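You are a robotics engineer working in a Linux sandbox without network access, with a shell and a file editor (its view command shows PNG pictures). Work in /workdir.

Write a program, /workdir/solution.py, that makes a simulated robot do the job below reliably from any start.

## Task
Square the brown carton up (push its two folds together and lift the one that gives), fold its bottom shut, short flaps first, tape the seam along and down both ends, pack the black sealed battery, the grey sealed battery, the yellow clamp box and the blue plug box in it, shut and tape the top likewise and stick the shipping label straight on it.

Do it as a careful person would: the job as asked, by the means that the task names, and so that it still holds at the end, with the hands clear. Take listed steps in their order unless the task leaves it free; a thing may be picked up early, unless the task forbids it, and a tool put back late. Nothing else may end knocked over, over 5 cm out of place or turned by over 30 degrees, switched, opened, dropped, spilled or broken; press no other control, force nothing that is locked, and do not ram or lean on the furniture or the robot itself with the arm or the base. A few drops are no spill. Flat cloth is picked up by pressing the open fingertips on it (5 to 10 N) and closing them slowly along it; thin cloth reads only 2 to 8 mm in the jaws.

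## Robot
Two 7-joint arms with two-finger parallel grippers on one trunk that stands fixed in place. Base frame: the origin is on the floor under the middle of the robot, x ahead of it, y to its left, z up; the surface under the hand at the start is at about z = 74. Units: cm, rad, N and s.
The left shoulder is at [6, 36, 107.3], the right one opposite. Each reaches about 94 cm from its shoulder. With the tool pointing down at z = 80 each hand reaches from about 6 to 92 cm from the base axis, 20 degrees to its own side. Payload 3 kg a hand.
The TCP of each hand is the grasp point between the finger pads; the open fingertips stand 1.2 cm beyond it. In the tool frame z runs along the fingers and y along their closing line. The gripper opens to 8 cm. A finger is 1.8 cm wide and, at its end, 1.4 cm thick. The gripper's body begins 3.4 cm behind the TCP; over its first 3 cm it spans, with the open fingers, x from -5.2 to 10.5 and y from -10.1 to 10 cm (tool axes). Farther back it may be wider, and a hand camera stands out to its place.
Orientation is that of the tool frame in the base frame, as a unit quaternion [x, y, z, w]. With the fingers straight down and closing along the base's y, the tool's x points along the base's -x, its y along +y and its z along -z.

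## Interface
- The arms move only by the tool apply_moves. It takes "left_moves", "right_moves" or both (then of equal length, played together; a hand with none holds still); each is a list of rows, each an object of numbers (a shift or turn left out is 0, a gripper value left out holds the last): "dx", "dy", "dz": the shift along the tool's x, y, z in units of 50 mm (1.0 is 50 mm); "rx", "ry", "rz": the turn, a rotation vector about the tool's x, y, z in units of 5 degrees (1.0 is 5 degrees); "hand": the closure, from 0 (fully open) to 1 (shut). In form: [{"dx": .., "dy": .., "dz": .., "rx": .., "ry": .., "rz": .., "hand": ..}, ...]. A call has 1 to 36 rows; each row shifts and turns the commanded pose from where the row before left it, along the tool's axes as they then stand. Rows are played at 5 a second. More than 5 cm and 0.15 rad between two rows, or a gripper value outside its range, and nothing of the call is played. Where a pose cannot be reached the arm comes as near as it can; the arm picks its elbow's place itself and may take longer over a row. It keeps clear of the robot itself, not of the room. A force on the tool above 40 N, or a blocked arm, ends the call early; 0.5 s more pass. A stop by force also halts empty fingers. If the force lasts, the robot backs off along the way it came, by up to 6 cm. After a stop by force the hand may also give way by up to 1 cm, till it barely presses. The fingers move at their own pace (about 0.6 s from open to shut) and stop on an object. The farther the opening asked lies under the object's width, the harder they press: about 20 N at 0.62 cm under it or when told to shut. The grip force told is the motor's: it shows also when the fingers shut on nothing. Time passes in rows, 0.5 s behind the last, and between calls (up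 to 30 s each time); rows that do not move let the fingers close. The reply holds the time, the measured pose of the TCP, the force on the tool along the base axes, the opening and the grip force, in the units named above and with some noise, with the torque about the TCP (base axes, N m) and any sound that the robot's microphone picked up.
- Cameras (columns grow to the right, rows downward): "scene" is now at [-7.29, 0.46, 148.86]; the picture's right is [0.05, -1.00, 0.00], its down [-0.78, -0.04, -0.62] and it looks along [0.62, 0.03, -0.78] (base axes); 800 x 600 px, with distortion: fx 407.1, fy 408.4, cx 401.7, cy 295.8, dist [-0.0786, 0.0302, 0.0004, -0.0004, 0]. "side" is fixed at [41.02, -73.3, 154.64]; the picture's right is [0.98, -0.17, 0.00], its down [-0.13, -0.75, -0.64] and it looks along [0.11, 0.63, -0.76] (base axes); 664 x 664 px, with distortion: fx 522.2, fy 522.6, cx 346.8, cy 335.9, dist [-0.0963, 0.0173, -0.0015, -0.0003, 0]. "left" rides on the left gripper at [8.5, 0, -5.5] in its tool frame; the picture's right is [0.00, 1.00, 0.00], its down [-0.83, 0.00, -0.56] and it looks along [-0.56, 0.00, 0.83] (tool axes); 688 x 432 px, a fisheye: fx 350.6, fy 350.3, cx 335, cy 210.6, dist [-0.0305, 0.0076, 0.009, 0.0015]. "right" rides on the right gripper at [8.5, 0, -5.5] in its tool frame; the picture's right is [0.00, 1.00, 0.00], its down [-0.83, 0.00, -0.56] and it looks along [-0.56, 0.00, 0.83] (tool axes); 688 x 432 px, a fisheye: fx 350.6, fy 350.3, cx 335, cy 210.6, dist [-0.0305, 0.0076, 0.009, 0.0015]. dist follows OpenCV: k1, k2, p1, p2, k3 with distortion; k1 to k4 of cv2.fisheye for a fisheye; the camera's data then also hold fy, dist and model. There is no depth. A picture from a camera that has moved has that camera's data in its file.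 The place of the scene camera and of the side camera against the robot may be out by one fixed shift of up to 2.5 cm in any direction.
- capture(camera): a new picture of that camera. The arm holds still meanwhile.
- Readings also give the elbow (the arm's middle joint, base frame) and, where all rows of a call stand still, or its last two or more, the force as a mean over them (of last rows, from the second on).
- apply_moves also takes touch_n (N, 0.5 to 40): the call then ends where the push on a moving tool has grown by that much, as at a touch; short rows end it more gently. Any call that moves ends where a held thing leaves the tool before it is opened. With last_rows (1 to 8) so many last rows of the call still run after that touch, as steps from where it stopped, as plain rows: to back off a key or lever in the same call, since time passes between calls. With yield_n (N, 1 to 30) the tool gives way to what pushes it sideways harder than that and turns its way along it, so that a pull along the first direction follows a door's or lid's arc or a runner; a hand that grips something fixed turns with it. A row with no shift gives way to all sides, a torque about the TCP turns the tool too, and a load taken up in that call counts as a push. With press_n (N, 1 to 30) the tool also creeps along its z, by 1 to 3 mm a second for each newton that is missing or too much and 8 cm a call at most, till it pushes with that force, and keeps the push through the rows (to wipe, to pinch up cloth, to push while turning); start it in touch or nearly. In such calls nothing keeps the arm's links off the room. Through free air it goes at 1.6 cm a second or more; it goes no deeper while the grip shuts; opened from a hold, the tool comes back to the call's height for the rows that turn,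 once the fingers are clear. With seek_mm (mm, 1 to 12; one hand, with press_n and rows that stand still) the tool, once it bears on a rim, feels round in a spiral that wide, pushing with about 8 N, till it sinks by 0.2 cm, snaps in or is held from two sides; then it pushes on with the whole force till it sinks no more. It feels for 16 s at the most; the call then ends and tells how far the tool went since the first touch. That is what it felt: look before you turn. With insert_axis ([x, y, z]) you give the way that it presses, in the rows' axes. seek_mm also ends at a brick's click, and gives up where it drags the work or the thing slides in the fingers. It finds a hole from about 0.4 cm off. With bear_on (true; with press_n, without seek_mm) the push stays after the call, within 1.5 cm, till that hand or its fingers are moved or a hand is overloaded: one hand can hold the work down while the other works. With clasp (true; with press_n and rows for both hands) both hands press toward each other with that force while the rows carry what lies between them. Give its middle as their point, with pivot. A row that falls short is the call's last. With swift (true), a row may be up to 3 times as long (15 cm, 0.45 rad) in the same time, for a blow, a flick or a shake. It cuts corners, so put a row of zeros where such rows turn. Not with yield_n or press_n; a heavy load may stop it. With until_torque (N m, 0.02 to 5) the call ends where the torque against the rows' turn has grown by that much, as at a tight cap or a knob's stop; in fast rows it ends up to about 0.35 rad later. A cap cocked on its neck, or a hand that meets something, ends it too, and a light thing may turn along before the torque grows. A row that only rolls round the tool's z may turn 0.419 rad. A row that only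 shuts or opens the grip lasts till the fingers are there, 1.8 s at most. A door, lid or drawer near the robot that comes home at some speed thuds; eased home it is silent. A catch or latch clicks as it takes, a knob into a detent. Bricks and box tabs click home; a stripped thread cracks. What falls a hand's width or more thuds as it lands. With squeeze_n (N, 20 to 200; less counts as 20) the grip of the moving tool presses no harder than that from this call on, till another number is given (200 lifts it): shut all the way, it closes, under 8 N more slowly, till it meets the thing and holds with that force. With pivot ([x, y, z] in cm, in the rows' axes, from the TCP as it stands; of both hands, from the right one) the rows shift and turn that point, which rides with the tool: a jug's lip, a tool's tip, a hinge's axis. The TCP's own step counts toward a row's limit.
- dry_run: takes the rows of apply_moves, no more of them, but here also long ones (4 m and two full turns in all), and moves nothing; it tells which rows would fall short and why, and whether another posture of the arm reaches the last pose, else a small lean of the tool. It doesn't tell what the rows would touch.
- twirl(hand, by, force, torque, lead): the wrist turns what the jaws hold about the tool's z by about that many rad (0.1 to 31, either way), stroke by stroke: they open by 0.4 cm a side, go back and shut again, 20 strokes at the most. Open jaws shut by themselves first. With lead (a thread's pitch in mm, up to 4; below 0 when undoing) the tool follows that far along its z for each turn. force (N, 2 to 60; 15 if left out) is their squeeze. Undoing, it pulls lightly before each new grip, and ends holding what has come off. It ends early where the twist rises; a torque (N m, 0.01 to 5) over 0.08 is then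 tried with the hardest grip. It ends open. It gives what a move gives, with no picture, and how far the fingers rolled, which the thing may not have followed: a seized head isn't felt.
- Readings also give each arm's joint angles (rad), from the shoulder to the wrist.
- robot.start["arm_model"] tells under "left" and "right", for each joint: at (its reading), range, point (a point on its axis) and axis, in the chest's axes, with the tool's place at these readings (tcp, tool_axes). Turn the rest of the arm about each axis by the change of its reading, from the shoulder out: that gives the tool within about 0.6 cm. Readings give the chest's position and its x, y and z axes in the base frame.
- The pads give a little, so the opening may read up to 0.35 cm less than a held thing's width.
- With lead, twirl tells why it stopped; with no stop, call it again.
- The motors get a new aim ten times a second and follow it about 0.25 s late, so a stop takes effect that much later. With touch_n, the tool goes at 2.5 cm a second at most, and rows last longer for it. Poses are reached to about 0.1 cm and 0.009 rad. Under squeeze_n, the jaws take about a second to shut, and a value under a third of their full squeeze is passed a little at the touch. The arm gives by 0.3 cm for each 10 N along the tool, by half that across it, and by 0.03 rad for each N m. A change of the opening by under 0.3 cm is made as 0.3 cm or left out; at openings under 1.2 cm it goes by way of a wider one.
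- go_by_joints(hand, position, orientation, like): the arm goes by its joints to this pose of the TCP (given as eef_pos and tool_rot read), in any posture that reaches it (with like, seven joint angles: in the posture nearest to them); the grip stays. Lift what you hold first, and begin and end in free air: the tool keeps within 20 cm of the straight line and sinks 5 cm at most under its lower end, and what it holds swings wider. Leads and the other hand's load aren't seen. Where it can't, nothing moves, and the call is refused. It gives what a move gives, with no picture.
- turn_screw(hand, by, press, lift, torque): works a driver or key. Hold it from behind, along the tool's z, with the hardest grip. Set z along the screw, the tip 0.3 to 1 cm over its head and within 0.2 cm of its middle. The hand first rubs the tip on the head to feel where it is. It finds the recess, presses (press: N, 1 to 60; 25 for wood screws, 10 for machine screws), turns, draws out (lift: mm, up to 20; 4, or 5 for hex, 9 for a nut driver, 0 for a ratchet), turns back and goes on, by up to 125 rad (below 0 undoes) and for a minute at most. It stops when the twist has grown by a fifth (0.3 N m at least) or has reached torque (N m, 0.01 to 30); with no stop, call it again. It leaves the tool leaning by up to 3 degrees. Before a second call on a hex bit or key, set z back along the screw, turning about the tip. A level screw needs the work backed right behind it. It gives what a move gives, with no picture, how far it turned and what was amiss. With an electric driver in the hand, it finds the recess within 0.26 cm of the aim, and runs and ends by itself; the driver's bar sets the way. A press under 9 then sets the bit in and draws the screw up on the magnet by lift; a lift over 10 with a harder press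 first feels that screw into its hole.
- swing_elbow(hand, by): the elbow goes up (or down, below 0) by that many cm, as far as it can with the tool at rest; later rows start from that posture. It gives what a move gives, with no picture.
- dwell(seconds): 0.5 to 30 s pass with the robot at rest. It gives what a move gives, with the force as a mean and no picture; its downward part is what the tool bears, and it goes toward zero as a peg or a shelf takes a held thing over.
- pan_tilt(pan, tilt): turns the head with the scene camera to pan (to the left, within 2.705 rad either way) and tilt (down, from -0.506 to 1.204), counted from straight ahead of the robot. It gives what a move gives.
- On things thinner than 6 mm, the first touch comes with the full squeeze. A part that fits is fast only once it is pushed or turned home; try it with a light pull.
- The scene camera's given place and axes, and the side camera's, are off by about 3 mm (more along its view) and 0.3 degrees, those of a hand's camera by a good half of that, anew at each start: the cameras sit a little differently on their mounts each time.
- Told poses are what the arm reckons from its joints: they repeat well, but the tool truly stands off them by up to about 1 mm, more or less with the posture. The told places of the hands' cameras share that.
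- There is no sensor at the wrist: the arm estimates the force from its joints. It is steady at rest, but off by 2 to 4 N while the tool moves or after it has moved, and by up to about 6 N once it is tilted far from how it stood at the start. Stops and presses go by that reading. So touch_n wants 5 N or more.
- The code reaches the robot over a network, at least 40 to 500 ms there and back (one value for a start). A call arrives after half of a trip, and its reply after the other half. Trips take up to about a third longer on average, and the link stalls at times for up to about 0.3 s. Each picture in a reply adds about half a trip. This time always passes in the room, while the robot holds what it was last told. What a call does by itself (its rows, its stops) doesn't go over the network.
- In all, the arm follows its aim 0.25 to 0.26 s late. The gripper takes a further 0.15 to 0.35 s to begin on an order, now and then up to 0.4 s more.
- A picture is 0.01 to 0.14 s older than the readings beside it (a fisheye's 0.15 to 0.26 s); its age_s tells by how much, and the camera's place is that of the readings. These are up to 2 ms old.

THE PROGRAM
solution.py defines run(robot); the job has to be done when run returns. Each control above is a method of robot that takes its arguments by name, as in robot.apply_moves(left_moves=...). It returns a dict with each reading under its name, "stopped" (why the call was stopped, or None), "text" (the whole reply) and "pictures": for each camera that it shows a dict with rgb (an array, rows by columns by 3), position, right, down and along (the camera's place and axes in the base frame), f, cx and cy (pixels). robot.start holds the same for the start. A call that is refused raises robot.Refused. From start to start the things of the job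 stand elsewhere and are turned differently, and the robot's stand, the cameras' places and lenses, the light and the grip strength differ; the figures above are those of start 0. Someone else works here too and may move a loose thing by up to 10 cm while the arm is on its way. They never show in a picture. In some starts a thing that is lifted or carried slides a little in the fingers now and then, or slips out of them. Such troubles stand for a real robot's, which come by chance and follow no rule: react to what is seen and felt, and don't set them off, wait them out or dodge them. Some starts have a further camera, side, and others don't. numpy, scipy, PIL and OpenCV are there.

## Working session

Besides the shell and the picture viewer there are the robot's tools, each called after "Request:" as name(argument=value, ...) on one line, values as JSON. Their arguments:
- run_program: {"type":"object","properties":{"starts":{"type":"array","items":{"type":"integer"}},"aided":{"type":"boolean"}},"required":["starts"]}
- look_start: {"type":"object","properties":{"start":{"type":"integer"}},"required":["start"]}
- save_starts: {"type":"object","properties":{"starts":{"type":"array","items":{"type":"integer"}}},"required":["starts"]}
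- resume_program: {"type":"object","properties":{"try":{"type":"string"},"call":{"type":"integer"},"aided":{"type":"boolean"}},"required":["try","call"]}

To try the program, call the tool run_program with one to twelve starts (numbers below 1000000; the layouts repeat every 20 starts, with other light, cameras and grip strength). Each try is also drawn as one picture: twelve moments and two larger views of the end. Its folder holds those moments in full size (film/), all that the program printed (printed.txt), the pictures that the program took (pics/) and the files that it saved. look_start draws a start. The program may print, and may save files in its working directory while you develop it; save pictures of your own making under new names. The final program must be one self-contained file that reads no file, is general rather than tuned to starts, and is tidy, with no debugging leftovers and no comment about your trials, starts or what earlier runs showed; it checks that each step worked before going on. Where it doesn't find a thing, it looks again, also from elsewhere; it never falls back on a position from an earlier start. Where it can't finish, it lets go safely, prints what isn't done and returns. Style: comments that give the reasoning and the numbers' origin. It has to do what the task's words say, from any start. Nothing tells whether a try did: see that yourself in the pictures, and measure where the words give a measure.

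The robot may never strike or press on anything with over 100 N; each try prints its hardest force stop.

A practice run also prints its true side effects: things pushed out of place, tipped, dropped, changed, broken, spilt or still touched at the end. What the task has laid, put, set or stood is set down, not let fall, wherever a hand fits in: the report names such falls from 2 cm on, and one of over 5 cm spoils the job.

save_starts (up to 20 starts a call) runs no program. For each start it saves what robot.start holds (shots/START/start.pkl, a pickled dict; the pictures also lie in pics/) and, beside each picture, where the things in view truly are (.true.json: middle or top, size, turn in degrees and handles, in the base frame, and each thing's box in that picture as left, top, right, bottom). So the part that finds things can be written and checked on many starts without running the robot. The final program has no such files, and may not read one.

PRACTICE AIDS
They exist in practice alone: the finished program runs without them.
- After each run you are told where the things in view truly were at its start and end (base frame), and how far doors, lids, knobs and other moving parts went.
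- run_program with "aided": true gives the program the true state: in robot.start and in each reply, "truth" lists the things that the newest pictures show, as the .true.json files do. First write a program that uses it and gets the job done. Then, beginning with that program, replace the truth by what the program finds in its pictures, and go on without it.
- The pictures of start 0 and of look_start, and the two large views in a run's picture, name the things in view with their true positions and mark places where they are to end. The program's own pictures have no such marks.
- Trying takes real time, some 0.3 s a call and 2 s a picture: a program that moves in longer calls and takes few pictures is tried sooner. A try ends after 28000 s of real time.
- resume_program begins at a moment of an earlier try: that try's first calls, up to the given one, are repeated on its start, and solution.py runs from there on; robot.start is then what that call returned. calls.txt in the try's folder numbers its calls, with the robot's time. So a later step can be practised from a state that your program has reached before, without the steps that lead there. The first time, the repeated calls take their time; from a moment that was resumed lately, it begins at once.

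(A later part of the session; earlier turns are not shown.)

```bash
cd /workdir && wc -l p1_core.py p2_vision.py p3_job.py && grep -n "^def \|^class \|    def " p3_job.py && cat mk
```

```text
   286 p1_core.py
   520 p2_vision.py
  1202 p3_job.py
  2008 total
6:def solid(place, low, high, lean=0):
10:def cloud(*boxes):
17:def clearance(points, solids):
26:def corners(solids):
30:def hand_cloud(pose, gap):
69:class Job:
70:    def __init__(self, robot):
85:    def let_go(self):
100:    def attempt(self, step, look_again, times=3):
112:    def view(self, camera):
118:    def park(self, hands=None):
125:    def watch(self, middle):
135:    def look_around(self):
148:    def find(self, name, search, first=None, least=0.55):
161:    def tools(self, gun=True):
165:    def fixtures(self, gun=True):
169:    def goods(self, but=None):
173:    def find_item(self, name, first=None):
174:        def search(view):
184:    def find_gun(self, first=None):
187:    def find_flat(self, first=None):
190:    def see_flat(self):
200:    def see_tube(self):
210:    def see_box(self, flaps=None):
212:        def shape(numbers):
223:    def survey(self):
246:    def see_table(self):
256:    def choose_grip(self, name):
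273:    def still_there(self, name):
284:    def holds(self, item):
287:    def still_holds(self, item):
292:    def pick(self, name):
314:    def carrying_height(self):
318:    def carry(self, item, goal):
329:    def set_down(self, item, local, place):
343:    def kept_free(self, route=()):
353:    def free_spots(self, name, busy):
375:    def set_aside(self, name, local, busy):
394:    def choose_station(self):
398:        def first_clear(places, room):
408:    def drag_route(self):
413:        def route(bow):
417:        def cost(bow):
425:    def clear_way(self, route):
429:        def in_the_way(item):
442:    def drag(self, route):
463:    def lay_out_flat(self):
478:    def push_folds(self, angle):
486:        def stop(lean, u=-12.5, high=0.12):
489:        def pusher(u, high, lean=12):
492:        def on_fold(deg, rise, squeeze):
518:        def arc(deg, lift):
525:    def square(self):
536:    def see_lying(self):
541:    def turn_over(self, place, look_again, half, wide, below, above, rolls, slopes):
549:        def hands(deg, off, lift):
556:        def squeeze():
559:        def clasp():
578:    def stand_up(self):
580:        def look_again():
589:    def turn_upright(self):
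596:    def on_long_flap(self, hand, out=0, radius=6.9, box=None):
606:    def spread_flap(self, hold):
628:    def release_flap(self, hold):
634:    def fold(self):
643:        def short_edge(end, deg, radius=FLAP, dz=0):
646:        def on_both_short(high, y=-2.8):
649:        def left_edge(deg, radius=FLAP, dz=-0.3):
653:        def on_left_flap(high, y):
656:        def behind_right_flap(deg, radius):
691:    def fold_bottom(self):
698:    def gun_goal(self):
704:    def gun_route(self, others):
722:        def state(place):
725:        def cell(numbers):
741:    def plan_slide(self):
746:            def wrist(pose):
751:            def can(pose):
764:    def slide_gun(self):
773:    def turn_gun_over(self):
778:        def raised(place, deg, point, axes):
794:    def see_gun(self, slack=12):
796:        def astray():
821:    def take_gun(self):
840:    def lifting_gun(self, slid=0.0):
845:    def return_gun(self):
860:    def gun_in_hand(self):
875:    def roller(self, x, high, lean, y=0, tip=0, yaw=0):
884:    def roller_at(self):
888:    def feel(self, start, toward, lean, give, most):
895:        def lag():
906:    def touch(self, start, toward, give):
912:    def run_tape(self):
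917:        def on_both_flaps(high):
920:        def beside_seam(high):
962:    def end_tape(self, start, top, straight):
991:    def taped(self):
1008:    def tape(self):
1012:        def once():
1023:        def look_again():
1033:    def put_in(self, item, end, lean, opening):
1036:        def inside(x, height, lean=0, y=PACK_Y):
1071:    def covered(self):
1077:    def pack_item(self, before, name, end, lean, opening):
1092:    def pack(self):
1106:    def on_label_end(place, deg, gap, lean, lift=0.0):
1115:    def take_label(self):
1127:        def end(deg, gap, lean=27):
1144:    def stick_label(self):
1150:        def hanging(x, high, lean):
1176:    def steps(self):
1177:        def step(work, look_again):
1192:def run(robot):
#!/usr/bin/env python3
"""mk [final] | mk [last=N] [run step]"""
import sys,json,glob
a=sys.argv[1:]; src=''.join(open('/workdir/'+f).read() for f in ('p1_core.py','p2_vision.py','p3_job.py'))
if a!=['final']:
    last=99; res=None
    ex=open('/workdir/'+a.pop(0)[2:]).read() if a and a[0].startswith('x=') else ''
    if a and a[0].startswith('last='): last=int(a.pop(0)[5:])
    if a:
        d=glob.glob('/workdir/runs/'+a[0]+'*')[0]; res=[r for r in map(json.loads,open(d+'/steps.jsonl')) if r['step']==int(a[1])][0]
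        c=[l.split() for l in open(d+'/calls.txt') if l[0].isdigit()]
        print('try',d.split('/')[-1],'call',[l[0] for l in c if float(l[1])<=res['t']+.051 and l[3]!='dry_run'][-1])
    src+=open('/workdir/dbg.py').read()+'RESUME = %r\nLAST = %d\n'%(res,last)
    if ex: src+=ex+'\ndef run(robot):\n    j=Job(robot); _job[0]=j; vars(j).update(_load(RESUME["state"])); experiment(j,j.arms)\n'
compile(src,'s','exec'); open('/workdir/solution.py','w').write(src)
```

```bash
cd /workdir && cat p1_core.py
```

```text
"""Erects a flat carton, packs it, tapes it shut and labels it, with two arms.

Lengths are in cm, forces in N and angles in degrees unless said otherwise. A pose is a pair
(position, rotation matrix) of a hand's TCP in the base frame. The sizes of the carton, the
goods, the tape gun and the label are those of the things themselves; where they stand is taken
from pictures alone.
"""
import contextlib
import itertools
import math

import cv2
import numpy as np
from scipy import fft, ndimage
from scipy.spatial.transform import Rotation

X, Y, Z = np.eye(3)
HANDS = ('left', 'right')
SIDE = {'left': 1, 'right': -1}
TABLE = 74.0                        # height of the table's top
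OPEN = 8.0                          # widest opening of the jaws


class Trouble(Exception):
    """A step did not come out as it should."""


# ------------------------------------------------------------------------------ geometry

def V(*values):
    return np.array(values, float)


def sin(deg):
    return math.sin(math.radians(deg))


def cos(deg):
    return math.cos(math.radians(deg))


def unit(v):
    return np.asarray(v, float) / np.linalg.norm(v)


def wrap(deg, period=360.0):
    return (deg + period / 2) % period - period / 2


def heading(deg):
    return V(cos(deg), sin(deg), 0)


def bearing(v):
    return math.degrees(math.atan2(v[1], v[0]))


def rot(axis, deg):
    return Rotation.from_rotvec(unit(axis) * math.radians(deg)).as_matrix()


def angle_between(a, b):
    return math.degrees(Rotation.from_matrix(a.T @ b).magnitude())


def frame(z, x):
    """The axes whose z is `z` and whose x lies as near to `x` as it can."""
    z = unit(z)
    x = unit(x - z * (x @ z))
    return np.column_stack([x, np.cross(z, x), z])


def slant(toward, deg):
    """The direction that leaves the straight way down by `deg` toward a level direction."""
    return toward * sin(deg) - Z * cos(deg)


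DOWN = frame(-Z, -X)
# The middle of the fingertips' end and its two corners, in the tool's axes.
TIP, TIP_FORE, TIP_AFT = V(0, 0, 1.2), V(0.9, 0, 1.2), V(-0.9, 0, 1.2)


def put(point, axes, part):
    """The pose that brings `part` of the hand to `point`."""
    return point - axes @ part, axes


def shifted(pose, by):
    return pose[0] + by, pose[1]


def backed(pose, by):
    return shifted(pose, -by * pose[1][:, 2])


def rolled(hand, deg):
    """Fingers down, and the camera turned outward from the robot's side by `deg`.

    The last joint allows about -90 to 190.
    """
    return frame(-Z, heading(180 - SIDE[hand] * deg))


def swing_and_roll(hand, axes):
    """Splits an orientation into its slant (a rotation vector) and its outward roll."""
    about = np.cross(-Z, axes[:, 2])
    swing = about / (np.linalg.norm(about) + 1e-9) * math.acos(np.clip(-axes[2, 2], -1, 1))
    x = Rotation.from_rotvec(-swing).apply(axes[:, 0].copy())
    return swing, 60 + wrap(SIDE[hand] * (180 - bearing(x)) - 60)


def way_over(hand, start, goal, height):
    """Up to that height over the table, across and down; the wrist rolls the way it can."""
    up, over = (V(p[0], p[1], max(p[2], TABLE + height)) for p in (start[0], goal[0]))
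    (swing, roll), (swing_to, roll_to) = (swing_and_roll(hand, pose[1]) for pose in (start, goal))
    halfway = Rotation.from_rotvec((swing + swing_to) / 2).as_matrix() @ rolled(hand, (roll + roll_to) / 2)
    return [(up, start[1]), ((up + over) / 2, halfway), (over, goal[1]), goal]


class Place:
    """A frame that stands on the table; calling it turns a pose in that frame into a base pose.

    With side -1 its points are mirrored in y, as those of a thing that lies on its other side.
    """

    def __init__(self, x, y, yaw, side=1):
        self.x, self.y, self.yaw, self.side = x, y, yaw, side
        self.origin, self.axes = V(x, y, TABLE), rot(Z, yaw) * (1, side, 1)

    def __call__(self, point, axes, part=V(0, 0, 0)):
        return put(self.point(point), rot(Z, self.yaw) @ axes, part)

    def point(self, local):
        return self.origin + np.asarray(local, float) @ self.axes.T

    def local(self, point):
        return (np.asarray(point, float) - self.origin) @ self.axes

    def apart(self, other):
        return math.hypot(self.x - other.x, self.y - other.y)

    def __repr__(self):
        return '(%.1f, %.1f, %.1f deg)' % (self.x, self.y, self.yaw)


# ------------------------------------------------------------------------------ moving

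class Arms:
    """Turns poses into the relative rows of apply_moves, and keeps the newest readings."""

    def __init__(self, robot):
        self.robot = robot
        self.now = dict(robot.start)
        self.aim = {hand: self.pose(hand) for hand in HANDS}
        self.asked = {hand: self.gap(hand) for hand in HANDS}
        self.heard = ''

    def pose(self, hand):
        return (V(*self.now[hand + '_eef_pos']),
                Rotation.from_quat(self.now[hand + '_tool_rot']).as_matrix())

    def force(self, hand):
        return V(*self.now[hand + '_force'])

    def torque(self, hand):
        return V(*self.now[hand + '_wrist_torque'])

    def gap(self, hand):
        return self.now[hand + '_finger_gap']

    def take(self, reply):
        self.now.update(reply)
        self.heard += ' ' + str(reply.get('heard') or '')
        return reply

    def listen(self):
        """What the microphone has picked up since this was last asked."""
        heard, self.heard = self.heard, ''
        return heard

    def settle(self, *hands):
        """After a stop or a press the robot goes on from where the hand is, not from its aim.

        A turn of under 1.5 degrees is only the wrist's give, and the robot's own aim has none.
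        """
        for hand in hands:
            (position, axes), aimed = self.pose(hand), self.aim[hand][1]
            self.aim[hand] = position, aimed if angle_between(axes, aimed) < 1.5 else axes

    @staticmethod
    def rows(start, path):
        (p, axes), rows = start, []
        for q, turned, gap in path:
            shift = axes.T @ (q - p) / 5.0
            turn = np.degrees(Rotation.from_matrix(axes.T @ turned).as_rotvec()) / 5.0
            row = dict(zip(('dx', 'dy', 'dz', 'rx', 'ry', 'rz'), map(float, [*shift, *turn])))
            if gap is not None:
                row['hand'] = float(np.clip(1 - gap / OPEN, 0, 1))
            rows.append(row)
            p, axes = q, turned
        return rows

    def paths(self, ways, step, turn, gap):
        """Cuts the ways into rows of at most `step` cm and `turn` degrees, the hands in time."""
        last = {hand: self.aim[hand] for hand in ways}
        paths = {hand: [] for hand in ways}
        for k in range(max(map(len, ways.values()))):
            goals = {hand: way[min(k, len(way) - 1)] for hand, way in ways.items()}
            count = max(max(1, math.ceil(np.linalg.norm(goal[0] - last[hand][0]) / step),
                            math.ceil(angle_between(goal[1], last[hand][1]) / turn))
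                        for hand, goal in goals.items())
            for hand, goal in goals.items():
                p, axes = last[hand]
                about = Rotation.from_matrix(axes.T @ goal[1]).as_rotvec()
                for part in np.arange(1, count + 1) / count:
                    paths[hand].append((p + (goal[0] - p) * part,
                                        axes @ Rotation.from_rotvec(about * part).as_matrix(),
                                        goal[2] if len(goal) > 2 else gap))
                last[hand] = goal[:2]
        return paths

    def go(self, left=None, right=None, step=4.5, turn=8.0, gap=None, may_stop=False, **options):
        """Moves one hand or both through poses (each may carry an opening as a third entry).

        Returns whether it stopped early, if that is allowed or asked for with touch_n.
        """
        ways = {hand: way if isinstance(way, list) else [way]
                for hand, way in zip(HANDS, (left, right)) if way is not None}
        paths = self.paths(ways, step, turn, gap)
        for first in range(0, len(next(iter(paths.values()))), 36):
            parts = {hand: path[first:first + 36] for hand, path in paths.items()}
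            moves = {hand + '_moves': self.rows(self.aim[hand], part) for hand, part in parts.items()}
            reply = self.take(self.robot.apply_moves(**moves, **options))
            for hand, part in parts.items():
                self.aim[hand] = part[-1][:2]
                if part[-1][2] is not None:
                    self.asked[hand] = part[-1][2]
            stopped, short = reply.get('stopped'), any('out of reach' in key for key in reply)
            missed = short and not stopped and not all(map(self.near_aim, ways))
            if stopped or short or 'press_n' in options:
                self.settle(*ways)
            if missed and not may_stop:
                raise Trouble('a pose is out of reach')
            if stopped and not may_stop and 'touch_n' not in options:
                raise Trouble(stopped)
            if stopped or missed:
                return True
        return False

    def near_aim(self, hand):
        """The robot keeps a wide margin round itself; a fingertip's width less serves as well."""
        (position, axes), aim = self.pose(hand), self.aim[hand]
        return np.linalg.norm(position - aim[0]) < 1.4 and angle_between(axes, aim[1]) < 5

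    def one(self, hand, way, **options):
        return self.go(**{hand: way}, **options)

    def travel(self, height, gap=None, may_stop=False, **goals):
        self.go(**{hand: way_over(hand, self.aim[hand], goal, height) for hand, goal in goals.items()},
                gap=gap, may_stop=may_stop)
        self.settle(*goals)

    def unwind(self, hand, pose):
        """Takes the pose with the elbow up: long moves leave the joints wound toward their stops."""
        like = V(0, -0.6, 0, 2.55, 0, 1.2, -0.8)
        if np.abs(V(*self.now[hand + '_joint angles']) - like).max() > 0.6:
            self.take(self.robot.go_by_joints(hand=hand, position=pose[0].tolist(), like=like.tolist(),
                                              orientation=Rotation.from_matrix(pose[1]).as_quat().tolist()))
            self.aim[hand] = pose
            self.settle(hand)

    def reaches(self, hand, way):
        rows = self.rows(self.aim[hand], [(*pose, None) for pose in way])
        return not any('fall short' in key for key in self.robot.dry_run(**{hand + '_moves': rows}))

    def jaws(self, gap, *hands, **options):
        self.take(self.robot.apply_moves(**{hand + '_moves': [dict(hand=float(1 - gap / OPEN))]
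                                            for hand in hands}, **options))
        self.asked.update({hand: gap for hand in hands})

    def bear(self, hand, newtons, rows=5):
        """Presses along the fingers and keeps the push while the other hand works."""
        self.one(hand, [self.aim[hand]] * rows, press_n=newtons, bear_on=True)

    def wait(self, seconds):
        self.take(self.robot.dwell(seconds=seconds))
```

```bash
cd /workdir && sed -n 1,480p p3_job.py
```

```text
# ------------------------------------------------------------------------------ room on the table
# A solid is a box (origin, axes, low corner, high corner); what moves among them is a cloud of points.

def solid(place, low, high, lean=0):
    return place.origin, place.axes @ rot(Y, lean), V(*low), V(*high)


def cloud(*boxes):
    """Points no more than 1.5 cm apart that fill these boxes."""
    return np.concatenate([np.stack(np.meshgrid(*[np.linspace(a, b, math.ceil((b - a) / 1.5) + 1)
                                                  for a, b in zip(low, high)]), -1).reshape(-1, 3)
                           for low, high in boxes])


def clearance(points, solids):
    least = 99.0
    for origin, axes, low, high in solids:
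        local = (points - origin) @ axes
        out = np.maximum(low - local, local - high)
        least = min(least, (np.linalg.norm(np.maximum(out, 0), axis=1) + np.minimum(out.max(1), 0)).min())
    return least


def corners(solids):
    return np.concatenate([origin + block(low, high).reshape(-1, 3) @ axes.T for origin, axes, low, high in solids])


def hand_cloud(pose, gap):
    """Fingers, their roots, the body, the camera with its bracket, and the wrist."""
    half = gap / 2
    return pose[0] + cloud(((-0.9, half, -2.1), (0.9, half + 1.4, 1.2)), ((-0.9, -half - 1.4, -2.1), (0.9, -half, 1.2)),
                           ((-1, -half - 2.6, -3.4), (1, half + 2.6, -2.1)), ((-2, -10.3, -8), (2, 10.3, -3.4)),
                           ((-5.2, -1.5, -8.5), (10.7, 1.5, -5)), ((-4.4, -4.4, -18), (4.4, 4.4, -11))) @ pose[1].T


# What the carton and the hands fill while it is squared and stood up (in the flat's frame),
# and while it is folded, taped and turned over (in the standing carton's).
SQUARING_ROOM = cloud(((-25, -14, 0), (29.5, 14, 1)), ((29, -11, 4), (35, 11, 10)), ((35, -3, 5), (38, 3, 10)),
                      ((-31, -10, 2), (-25, 10, 8)))
WORKING_ROOM = cloud(((-15, -13, 0), (15, 13, 7)), ((-11, -24, 3), (11, 24, 7)), ((13, -3, 4), (17, 3, 10)),
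                     ((17, -3, 10), (25.5, 3, 21)))
FLAT_CLOUD = cloud(((-12, -13.7, 0.5), (29.1, 13.7, 0.5)))
SHOULDER = V(6, 36, 107.3)          # of the left arm, which handles the goods
EASY_REACH = 71                     # 9 cm under the arm's reach with the fingers down

# How far the left, the right, the far and the near flap are folded in. One that was bent outward stays at 32.
UPRIGHT, SPREAD, SHUT = (0, 0, 0, 0), (0, -32, 0, 0), (90, 90, 90, 90)

GRIP_DEPTH = 0.5                    # a shallow grip keeps the hand's body high in the narrow carton
FLOOR = 2 * BOARD                   # two layers of flaps
# The goods stand side by side across the carton. The hand is nearly as wide as the carton is long,
# so each is set down near the middle and shoved toward an end by the shut fingers, which then
# open as far as there is room. Name, end, the hand's lean, and that opening (None: no shove).
PACKING = (('yellow clamp box', 1, 8, OPEN), ('blue plug box', -1, 18, OPEN),
           ('black sealed battery', -1, 18, 0), ('grey sealed battery', 1, 0, None))
PACK_Y = -2.65                      # the hand's camera and its other side both clear the long walls

# The gun's handle, its head, and its roll as three boxes.
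GUN_PARTS = (((-15.4, -3.1, 0), (-1.6, -0.6, 4.5)), ((8, -6.3, 0), (15.4, 0, 5.8)),
             *(((HUB[0] - a, HUB[1] - b, 0), (HUB[0] + a, HUB[1] + b, 5.8)) for a, b in ((5, 2.1), (3.8, 3.8), (2.1, 5))))
GUN_GRIP = V(-2.8, -1.83, 2.95)     # on the handle, with one finger against the roll
ROLLER = V(-17.0, -3.15, 0)         # the gun's roller in the tool's axes
ROLLER_RADIUS = 1.3
LABEL_AT = V(0, -4.2, 0)            # on one long flap, half a centimetre from the edge


class Job:
    def __init__(self, robot):
        self.robot, self.arms = robot, Arms(robot)
        self.shift = V(0, 0, 0)     # how far the scene camera stands off its told place
        self.edges = self.flat = self.gun = self.label = self.leaflet = None
        self.items = {}             # the goods that are still on the table
        self.start = self.station = None        # where the flat is squared, and where the carton is worked on
        self.box, self.crease, self.flaps = None, ON_FLAPS, UPRIGHT
        self.opened = 0.0           # the angle of the lying carton's short walls
        self.home = None            # where the tape gun lay before it was taken
        self.askew = 0.0            # by how much the tape gun has turned in the jaws
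        self.free = HANDS           # the hands that hold no flap
        self.put_back = {}          # for a hand that carries something, how to set that down

    # -------------------------------------------------------------------------- after trouble

    def let_go(self):
        """Sets down what the hands carry and takes them out of the way, an empty hand first."""
        arms, failures = self.arms, (Trouble, self.robot.Refused)
        arms.settle(*HANDS)
        self.free = HANDS
        for hand in sorted(HANDS, key=lambda hand: hand in self.put_back):
            put_back = self.put_back.pop(hand, None)
            with contextlib.suppress(*failures):
                if put_back and arms.gap(hand) > 1.5:
                    put_back()
            with contextlib.suppress(*failures):
                arms.jaws(min(OPEN, arms.gap(hand) + 2.5), hand)
                arms.one(hand, backed(arms.aim[hand], 6), step=2, may_stop=True)
                self.park([hand])

    def attempt(self, step, look_again, times=3):
        """Runs a step; after trouble the hands let go, and it starts over from a fresh look."""
        for _ in range(times - 1):
            try:
                return step()
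            except (Trouble, self.robot.Refused):
                self.let_go()
                look_again()
        return step()

    # -------------------------------------------------------------------------- looking

    def view(self, camera):
        data = self.arms.take(self.robot.capture(camera=camera))['pictures'][camera]
        if camera == 'scene':
            return View(data, self.shift)
        return View(data, hand=(self.arms.pose(camera)[1], self.arms.gap(camera)))

    def park(self, hands=None):
        """High and wide, where the arms hide nothing from the scene camera and have room to unwind."""
        poses = {hand: (V(42, 42 * SIDE[hand], TABLE + 36), rolled(hand, 45)) for hand in hands or self.free}
        self.arms.travel(36, OPEN, may_stop=True, **poses)
        for hand, pose in poses.items():
            self.arms.unwind(hand, pose)

    def watch(self, middle):
        """Pictures from both sides, 45 degrees from above, with the fingers 8 cm over the tallest flap.

        The scene camera stands in for a hand that is busy.
        """
        between = V(min(middle[0], 58) - 8, np.clip(middle[1], -8, 14), TABLE + 44)
        self.arms.travel(34, OPEN, may_stop=True, **{hand: look_pose(between + 27 * SIDE[hand] * Y, middle, SIDE[hand] * Y)
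                                                     for hand in self.free})
        return [self.view(hand if hand in self.free else 'scene') for hand in HANDS]

    def look_around(self):
        """Pictures from one place after another, for as long as the caller wants more."""
        self.park()
        yield self.view('scene')
        ahead = [(hand, look_pose(V(45, y, TABLE + 46), V(60, y, TABLE), -X))
                 for hand, y in (('left', 30), ('right', -28), ('left', 5), ('left', 55), ('right', -52))]
        behind = [(hand, look_pose(V(67, 5 + 17 * side, TABLE + 44), V(67, 5, TABLE), side * Y)) for hand, side in SIDE.items()]
        for hand, pose in (behind if self.box else []) + ahead:
            if hand in self.free:
                self.arms.travel(34, may_stop=True, **{hand: pose})
                yield self.view(hand)
                self.park()

    def find(self, name, search, first=None, least=0.55):
        """Searches the first picture and, if the thing doesn't fit well there, further ones."""
        best, best_fit = None, 0.0
        for view in itertools.chain([first] if first else [], self.look_around()):
            found, fit = search(view)
            if fit >= least:
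                return found
            if fit > best_fit:
                best, best_fit = found, fit
        if best_fit < 0.7 * least:
            raise Trouble('the %s was not found' % name)
        return best

    def tools(self, gun=True):
        """The label's feeder and the tape gun, as solids."""
        return [solid(self.label, (-5.7, -5.9, 0), (8.3, 5.9, LABEL_HIGH))] + [solid(self.gun, *part) for part in GUN_PARTS if gun]

    def fixtures(self, gun=True):
        """The things that have to stay where they are."""
        return self.tools(gun) + [solid(self.leaflet, (0, -21, 0), (12, 21, 31), lean=30.6)]

    def goods(self, but=None):
        return [solid(item.place, -V(*item.size) * (0.5, 0.5, 0), V(*item.size) * (0.5, 0.5, 1) + TERMINALS * Z)
                for name, item in self.items.items() if name != but]

    def find_item(self, name, first=None):
        def search(view):
            within = on_table(self.edges, 1)
            if self.box:
                within &= ~hidden_by(view, self.box.point(block((-LONG, -SHORT, 0), (LONG, SHORT, self.crease))), 1)
            for thing in self.tools():
                within &= ~hidden_by(view, corners([thing]), 1)
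            return search_item(view, name, within)

        self.items[name] = self.find(name, search, first, 0.5)

    def find_gun(self, first=None):
        self.gun = self.find('tape gun', lambda view: search_gun(view, on_table(self.edges)), first)

    def find_flat(self, first=None):
        self.flat = self.find('carton', lambda view: search_flat(view, on_table(self.edges, -8)), first, 0.4)

    def see_flat(self):
        for _ in range(2):
            views = self.watch(self.flat.point(FLAT.mean((0, 1))))
            place, fit = match(views, 'brown', FLAT, [(self.flat.x, self.flat.y, self.flat.yaw)], (3, 3, 8))
            if fit > 0.5:
                self.flat = place
                return
            self.find_flat()
        raise Trouble('the flat carton was not seen clearly')

    def see_tube(self):
        """Updates the place of the lying carton and the angle of its short walls."""
        views = self.watch(self.flat.point(6 * Z))
        rough = max((climb(lambda p: overlap(views, 'brown', tube(p)), (self.flat.x, self.flat.y, self.flat.yaw, angle),
                           (2, 2, 6, 10), 2) for angle in (10, 55, 90)), key=lambda found: found[1])[0]
        numbers, fit = refine(views, 'brown', tube, rough, (2, 2, 8, 10))
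        if fit < 0.4:
            raise Trouble('the opened carton was not seen clearly')
        self.flat, self.opened = Place(*numbers[:3]), numbers[3]

    def see_box(self, flaps=None):
        """Updates the place of the standing carton and how far its flaps are folded in, from a guess at those."""
        def shape(numbers):
            return carton(numbers, self.crease)

        views = self.watch(self.box.point(self.crease * Z))
        start = (self.box.x, self.box.y, self.box.yaw, 0, *(flaps or self.flaps))
        rough = climb(lambda p: overlap(views, 'brown', shape(p)), start, (2, 2, 6, 0, 0, 0, 0, 0), 2)[0]
        numbers, fit = refine(views, 'brown', shape, rough, (2, 2, 8, 3, 12, 12, 12, 12), (2, 1.2, 0.8, 0.5, 0.35))
        if fit < 0.45:
            raise Trouble('the carton does not stand as it should')
        self.box, self.flaps = Place(*numbers[:3]), tuple(numbers[4:])

    def survey(self):
        self.arms.take(self.robot.pan_tilt(pan=0.0, tilt=0.9))
        self.park()
        scene = self.view('scene')
        self.edges = self.find('table', lambda view: (table_edges(view), float(table_edges(view) is not None)), scene)
        self.find_flat(scene)
        rough = self.flat
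        self.see_flat()
        # The hands' cameras stand where they are told to, so the carton shows the scene camera's shift.
        faces = self.flat.point(FLAT)
        shift, fit = refine([scene], 'brown', lambda p: faces - p, self.flat.origin - rough.origin, (3, 3, 3),
                            (3, 2, 1, 0.6, 0.4))
        if fit > 0.4 and np.linalg.norm(shift) < 4:
            self.shift, scene.eye = shift, scene.eye + shift
            self.edges = table_edges(scene) or self.edges
        self.find_gun(scene)
        self.label = self.find('label', lambda view: search_label(view, on_table(self.edges, 1)), scene)
        leaflet, fit = search_leaflet(scene, self.edges)
        # If the card isn't made out, the hands keep off the strip at the table's back where it could stand.
        self.leaflet = leaflet if fit > 0.3 else Place(self.edges[1] - 30, 0, 0)
        for name in GOODS:
            self.find_item(name, scene)

    def see_table(self):
        """After trouble with the lying carton, the goods may have been pushed too."""
        self.see_lying()
        self.park()
        scene = self.view('scene')
        for name in GOODS:
            self.find_item(name, scene)

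    # -------------------------------------------------------------------------- handling the goods

    def choose_grip(self, name):
        """The grip from above with the least slant that is in reach and clear of everything else."""
        item, ways = self.items[name], []
        middle = item.place.point((item.size[2] - GRIP_DEPTH) * Z)
        outward = np.sign(item.place.local(middle + middle - SHOULDER)[:2] + 1e-9)
        others = self.fixtures() + self.goods(but=name)
        for pitch, lean, end in itertools.product((0, 16, 30, -16), (0, 12), (1, -1)):
            axes = item.place.axes @ rot(Y, -pitch * outward[0]) @ rot(X, lean * outward[1]) @ frame(-Z, end * X)
            roll = swing_and_roll('left', axes)[1]
            room = clearance(hand_cloud((middle, axes), item.size[1] + 2.4), others)
            if -60 < roll < 165 and room > -0.3:
                ways.append((abs(pitch) + 2 * lean + abs(roll - 45) / 20 + 40 * max(0, 1 - room), (middle, axes)))
        for _, grip in sorted(ways, key=lambda way: way[0]):
            if self.arms.reaches('left', way_over('left', self.arms.aim['left'], backed(grip, 11), 16) + [grip]):
                return grip
        raise Trouble('the %s cannot be reached' % name)

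    def still_there(self, name):
        """Looks with the left hand's camera; if the item has gone, finds it anew."""
        view, before = self.view('left'), self.items[name].place
        item, fit = see_item([view], name, [(before.x, before.y, before.yaw)])
        if fit < 0.55:
            self.find_item(name, view)
            return False
        item.place = Place(item.place.x, item.place.y, before.yaw + wrap(item.place.yaw - before.yaw, 180))
        self.items[name] = item
        return item.place.apart(before) < 2.5 and abs(item.place.yaw - before.yaw) < 15

    def holds(self, item):
        return abs(self.arms.gap('left') - item.size[1]) < 0.7

    def still_holds(self, item):
        """After a stop: fingers that have lost the item need a moment to close."""
        self.arms.wait(1)
        return self.holds(item)

    def pick(self, name):
        """Takes an item with the left hand and lifts it; returns the grip in the item's own frame."""
        arms = self.arms
        for _ in range(8):
            grip, before = self.choose_grip(name), self.items[name].place
            arms.travel(self.carrying_height(), OPEN, left=backed(grip, 11))
            if not self.still_there(name):
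                continue
            item = self.items[name]
            local = V(0, 0, item.size[2] - GRIP_DEPTH), before.axes.T @ grip[1]
            grip, opening = item.place(*local), min(OPEN, item.size[1] + 2.4)
            arms.go(left=backed(grip, 4.5), gap=opening)
            if not arms.go(left=grip, step=0.5, touch_n=12):
                arms.jaws(0, 'left', squeeze_n=60 if 'battery' in name else 20)         # the boxes are thin card
                self.put_back['left'] = lambda: self.set_down(item, local, item.place)
                if self.holds(item) and not arms.go(left=shifted(grip, 8 * Z), step=2, may_stop=True) and self.holds(item):
                    return local
                del self.put_back['left']
            arms.jaws(opening, 'left')
            arms.go(left=backed(grip, 11))
        raise Trouble('the %s could not be picked up' % name)

    def carrying_height(self):
        """Of the TCP, so that an item passes over the other goods or over the carton's open flaps."""
        return 14 if self.box is None else 27

    def carry(self, item, goal):
        """Returns whether the item is still in the fingers there."""
        arms = self.arms
        stopped = arms.go(left=way_over('left', arms.aim['left'], goal, self.carrying_height()), step=3.5, may_stop=True)
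        if stopped and self.still_holds(item):
            raise Trouble('the %s could not be carried to its place' % item.name)
        if stopped or not self.holds(item):
            self.put_back.pop('left', None)
            return False
        return True

    def set_down(self, item, local, place):
        """Returns whether the item arrived. It may have slid in the fingers, so the table is felt for."""
        grip = place(*local)
        if not self.carry(item, shifted(grip, 6.5 * Z)):
            return False
        self.arms.go(left=grip, step=0.4, touch_n=10)
        if self.arms.pose('left')[0][2] > grip[0][2] + 3 and self.still_holds(item):
            raise Trouble('something is in the way of the %s' % item.name)
        self.arms.jaws(min(OPEN, item.size[1] + 2.4), 'left')
        self.put_back.pop('left', None)
        self.arms.go(left=shifted(grip, 8 * Z))
        item.place = place
        return True

    def kept_free(self, route=()):
        """The cells of the plan that the carton and the hands need."""
        busy = footprint(self.station.point(WORKING_ROOM), 1.5)
        if self.box is None:
            busy |= footprint(self.start.point(SQUARING_ROOM), 1.5)
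            busy |= footprint(self.start.point(cloud(((-14, -16, 0), (14, 16, 0)))), 1)
        for place in route:
            busy |= footprint(place.point(FLAT), 2)
        return busy

    def free_spots(self, name, busy):
        """Places left of the station, clear of all else, where the open fingers fit round the item."""
        long, wide = self.items[name].size[:2]
        bodies = ~on_table(self.edges, 2)
        for thing in self.fixtures() + self.goods(but=name):
            bodies |= footprint(corners([thing]))
        busy = busy | bodies
        for other in self.items.values():
            if other.name != name:
                busy |= footprint(other.place.point([(0, side * (other.size[1] / 2 + 3.5), 0) for side in (1, -1)]), 1)
        near = (np.linalg.norm(PLAN - SHOULDER[:2], axis=2) < EASY_REACH) & (PLAN[..., 1] > self.station.y + 17)
        near &= PLAN[..., 0] > 32   # nearer than that the elbow is folded to its stop
        spots = []
        for yaw in (0, 90):
            free = near.copy()
            for mask, size in ((busy, (long + 1.5, wide + 1.5)), (bodies, (4, wide + 8))):
                cells = np.ceil(2 * V(*size)).astype(int)[::1 if yaw == 0 else -1]
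                free &= cv2.dilate(mask.astype(np.uint8), np.ones(cells, np.uint8)) == 0
            spots += [Place(x, y, yaw) for x, y in PLAN[::2, ::2][free[::2, ::2]]]
        # Filling up from the corner next to the station leaves the most room for the next one.
        return sorted(spots, key=lambda spot: math.hypot(spot.x - self.station.x - 10, spot.y - self.station.y - 25))

    def set_aside(self, name, local, busy):
        item, others = self.items[name], self.fixtures() + self.goods(but=name)
        tried = []
        for spot in self.free_spots(name, busy):
            for place in (spot, Place(spot.x, spot.y, spot.yaw + 180)):
                grip = place(*local)
                if (not -60 < swing_and_roll('left', grip[1])[1] < 135
                        or any(place.apart(other) < 4 and place.yaw == other.yaw for other in tried)):
                    continue
                tried.append(place)
                way = way_over('left', self.arms.aim['left'], grip, self.carrying_height())
                if clearance(hand_cloud(grip, item.size[1] + 2.4), others) > 0.8 and self.arms.reaches('left', way):
                    if not self.set_down(item, local, place):
                        self.find_item(name)
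                    return
        raise Trouble('there is no room for the %s' % name)

    # -------------------------------------------------------------------------- making room

    def choose_station(self):
        """Both arms work best 52 cm ahead and a little to the left; the fixtures may ask for more."""
        fixtures = self.fixtures()

        def first_clear(places, room):
            rooms = [min(1.0, clearance(place.point(room), fixtures)) for place in places]
            return places[int(np.argmax(rooms))]

        xs = [x for x in (52, 51, 50, 49, 48) if x > self.edges[0] + 14] or [self.edges[0] + 14]
        self.station = first_clear([Place(x, y, 0) for y in range(7, 15) for x in xs], WORKING_ROOM)
        # Squaring takes 32 cm to the left, and beyond that the goods need 17 cm of table.
        first = int(np.clip(self.edges[3] - 49, 5, 13))
        self.start = first_clear([Place(self.station.x, y, -90) for y in range(first, 26)], SQUARING_ROOM)

    def drag_route(self):
        """The flat's way to its start, bowed as little as it takes to pass the fixtures and stay on the table."""
        fixtures, (front, back, _, _) = self.fixtures(), self.edges
        turn = wrap(self.start.yaw - self.flat.yaw)

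        def route(bow):
            return [Place(*(self.flat.origin * (1 - t) + self.start.origin * t + bow * sin(180 * t))[:2],
                          self.flat.yaw + turn * t) for t in np.linspace(0, 1, 13)]

        def cost(bow):
            places = route(bow)[1:]
            tight = sum(max(0, 1.5 - clearance(place.point(FLAT_CLOUD), fixtures)) for place in places)
            over = sum(max(0, front + 6 - x, x - 76) for place in places for x in place.point([-9 * X, 15 * X])[:, 0])
            return np.linalg.norm(bow) + 20 * (tight + over)

        return route(min((V(x, y, 0) for x in range(-9, 10, 3) for y in range(-3, 19, 3)), key=cost))

    def clear_way(self, route):
        """Moves the goods out of the carton's way, and to where the left hand can later take them."""
        busy = self.kept_free(route)

        def in_the_way(item):
            return ((footprint(item.faces()) & busy).any() or item.place.y < self.station.y + 17
                    or np.linalg.norm((item.place.origin - SHOULDER)[:2]) > EASY_REACH + 4)

        for moved in range(10):
            names = [name for name, item in self.items.items() if in_the_way(item)]
            if not names:
                return moved
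            # Those on the left go first, since they may stand where the others are to go.
            name = max(names, key=lambda name: self.items[name].place.y)
            self.set_aside(name, self.pick(name), busy)
        raise Trouble('the goods could not be moved out of the way')

    def drag(self, route):
        """Both hands press on the flat with about 8 N and slide it, 55 degrees at most with one hold."""
        route = [place for place in route if abs(place.yaw - self.flat.yaw) <= 55]
        yaw = wrap(route[len(route) // 2].yaw)
        ahead = 1 if abs(wrap(yaw + 90)) < 120 else -1      # the left hand takes the point that lies further left
        axes, spots = {}, {}
        for hand, side in SIDE.items():
            # The cameras point away from each other, as far as the wrists allow. Hands that stand
            # one behind the other also keep to their own sides.
            away = frame(-Z, -ahead * side * X)
            rolls = [swing_and_roll(hand, place.axes @ away)[1] for place in route]
            axes[hand] = rot(Z, side * max(0, max(rolls) - 130)) @ away
            spots[hand] = V(3 - 12 * ahead * side, 6.5 * side * cos(self.flat.yaw), 0)
        self.arms.travel(22, OPEN, **{hand: self.flat(spots[hand] + 3.2 * Z, axes[hand]) for hand in HANDS})
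        for hand in HANDS:
            self.arms.one(hand, self.flat(spots[hand] + 1.0 * Z, axes[hand]), step=0.3, touch_n=7)
            spots[hand][2] = min(self.arms.pose(hand)[0][2] - TABLE, 2.6) - 0.35
        self.arms.go(**{hand: [place(spots[hand], axes[hand]) for place in route] for hand in HANDS}, step=1.5, turn=3)
        self.arms.go(**{hand: shifted(self.arms.aim[hand], 3 * Z) for hand in HANDS}, step=1.5)
        self.flat = route[-1]

    def lay_out_flat(self):
        for _ in range(7):
            self.choose_station()
            route = self.drag_route()
            if self.clear_way(route):
                self.see_flat()
            elif self.flat.apart(self.start) < 1.5 and abs(wrap(self.flat.yaw + 90)) < 3:
                return
            else:
                self.drag(route)
                self.see_flat()
        raise Trouble('the flat carton could not be moved into place')

    # -------------------------------------------------------------------------- squaring

    def push_folds(self, angle):
        """The left fingers stop the lower fold, the right ones push the upper one and lift it.
```

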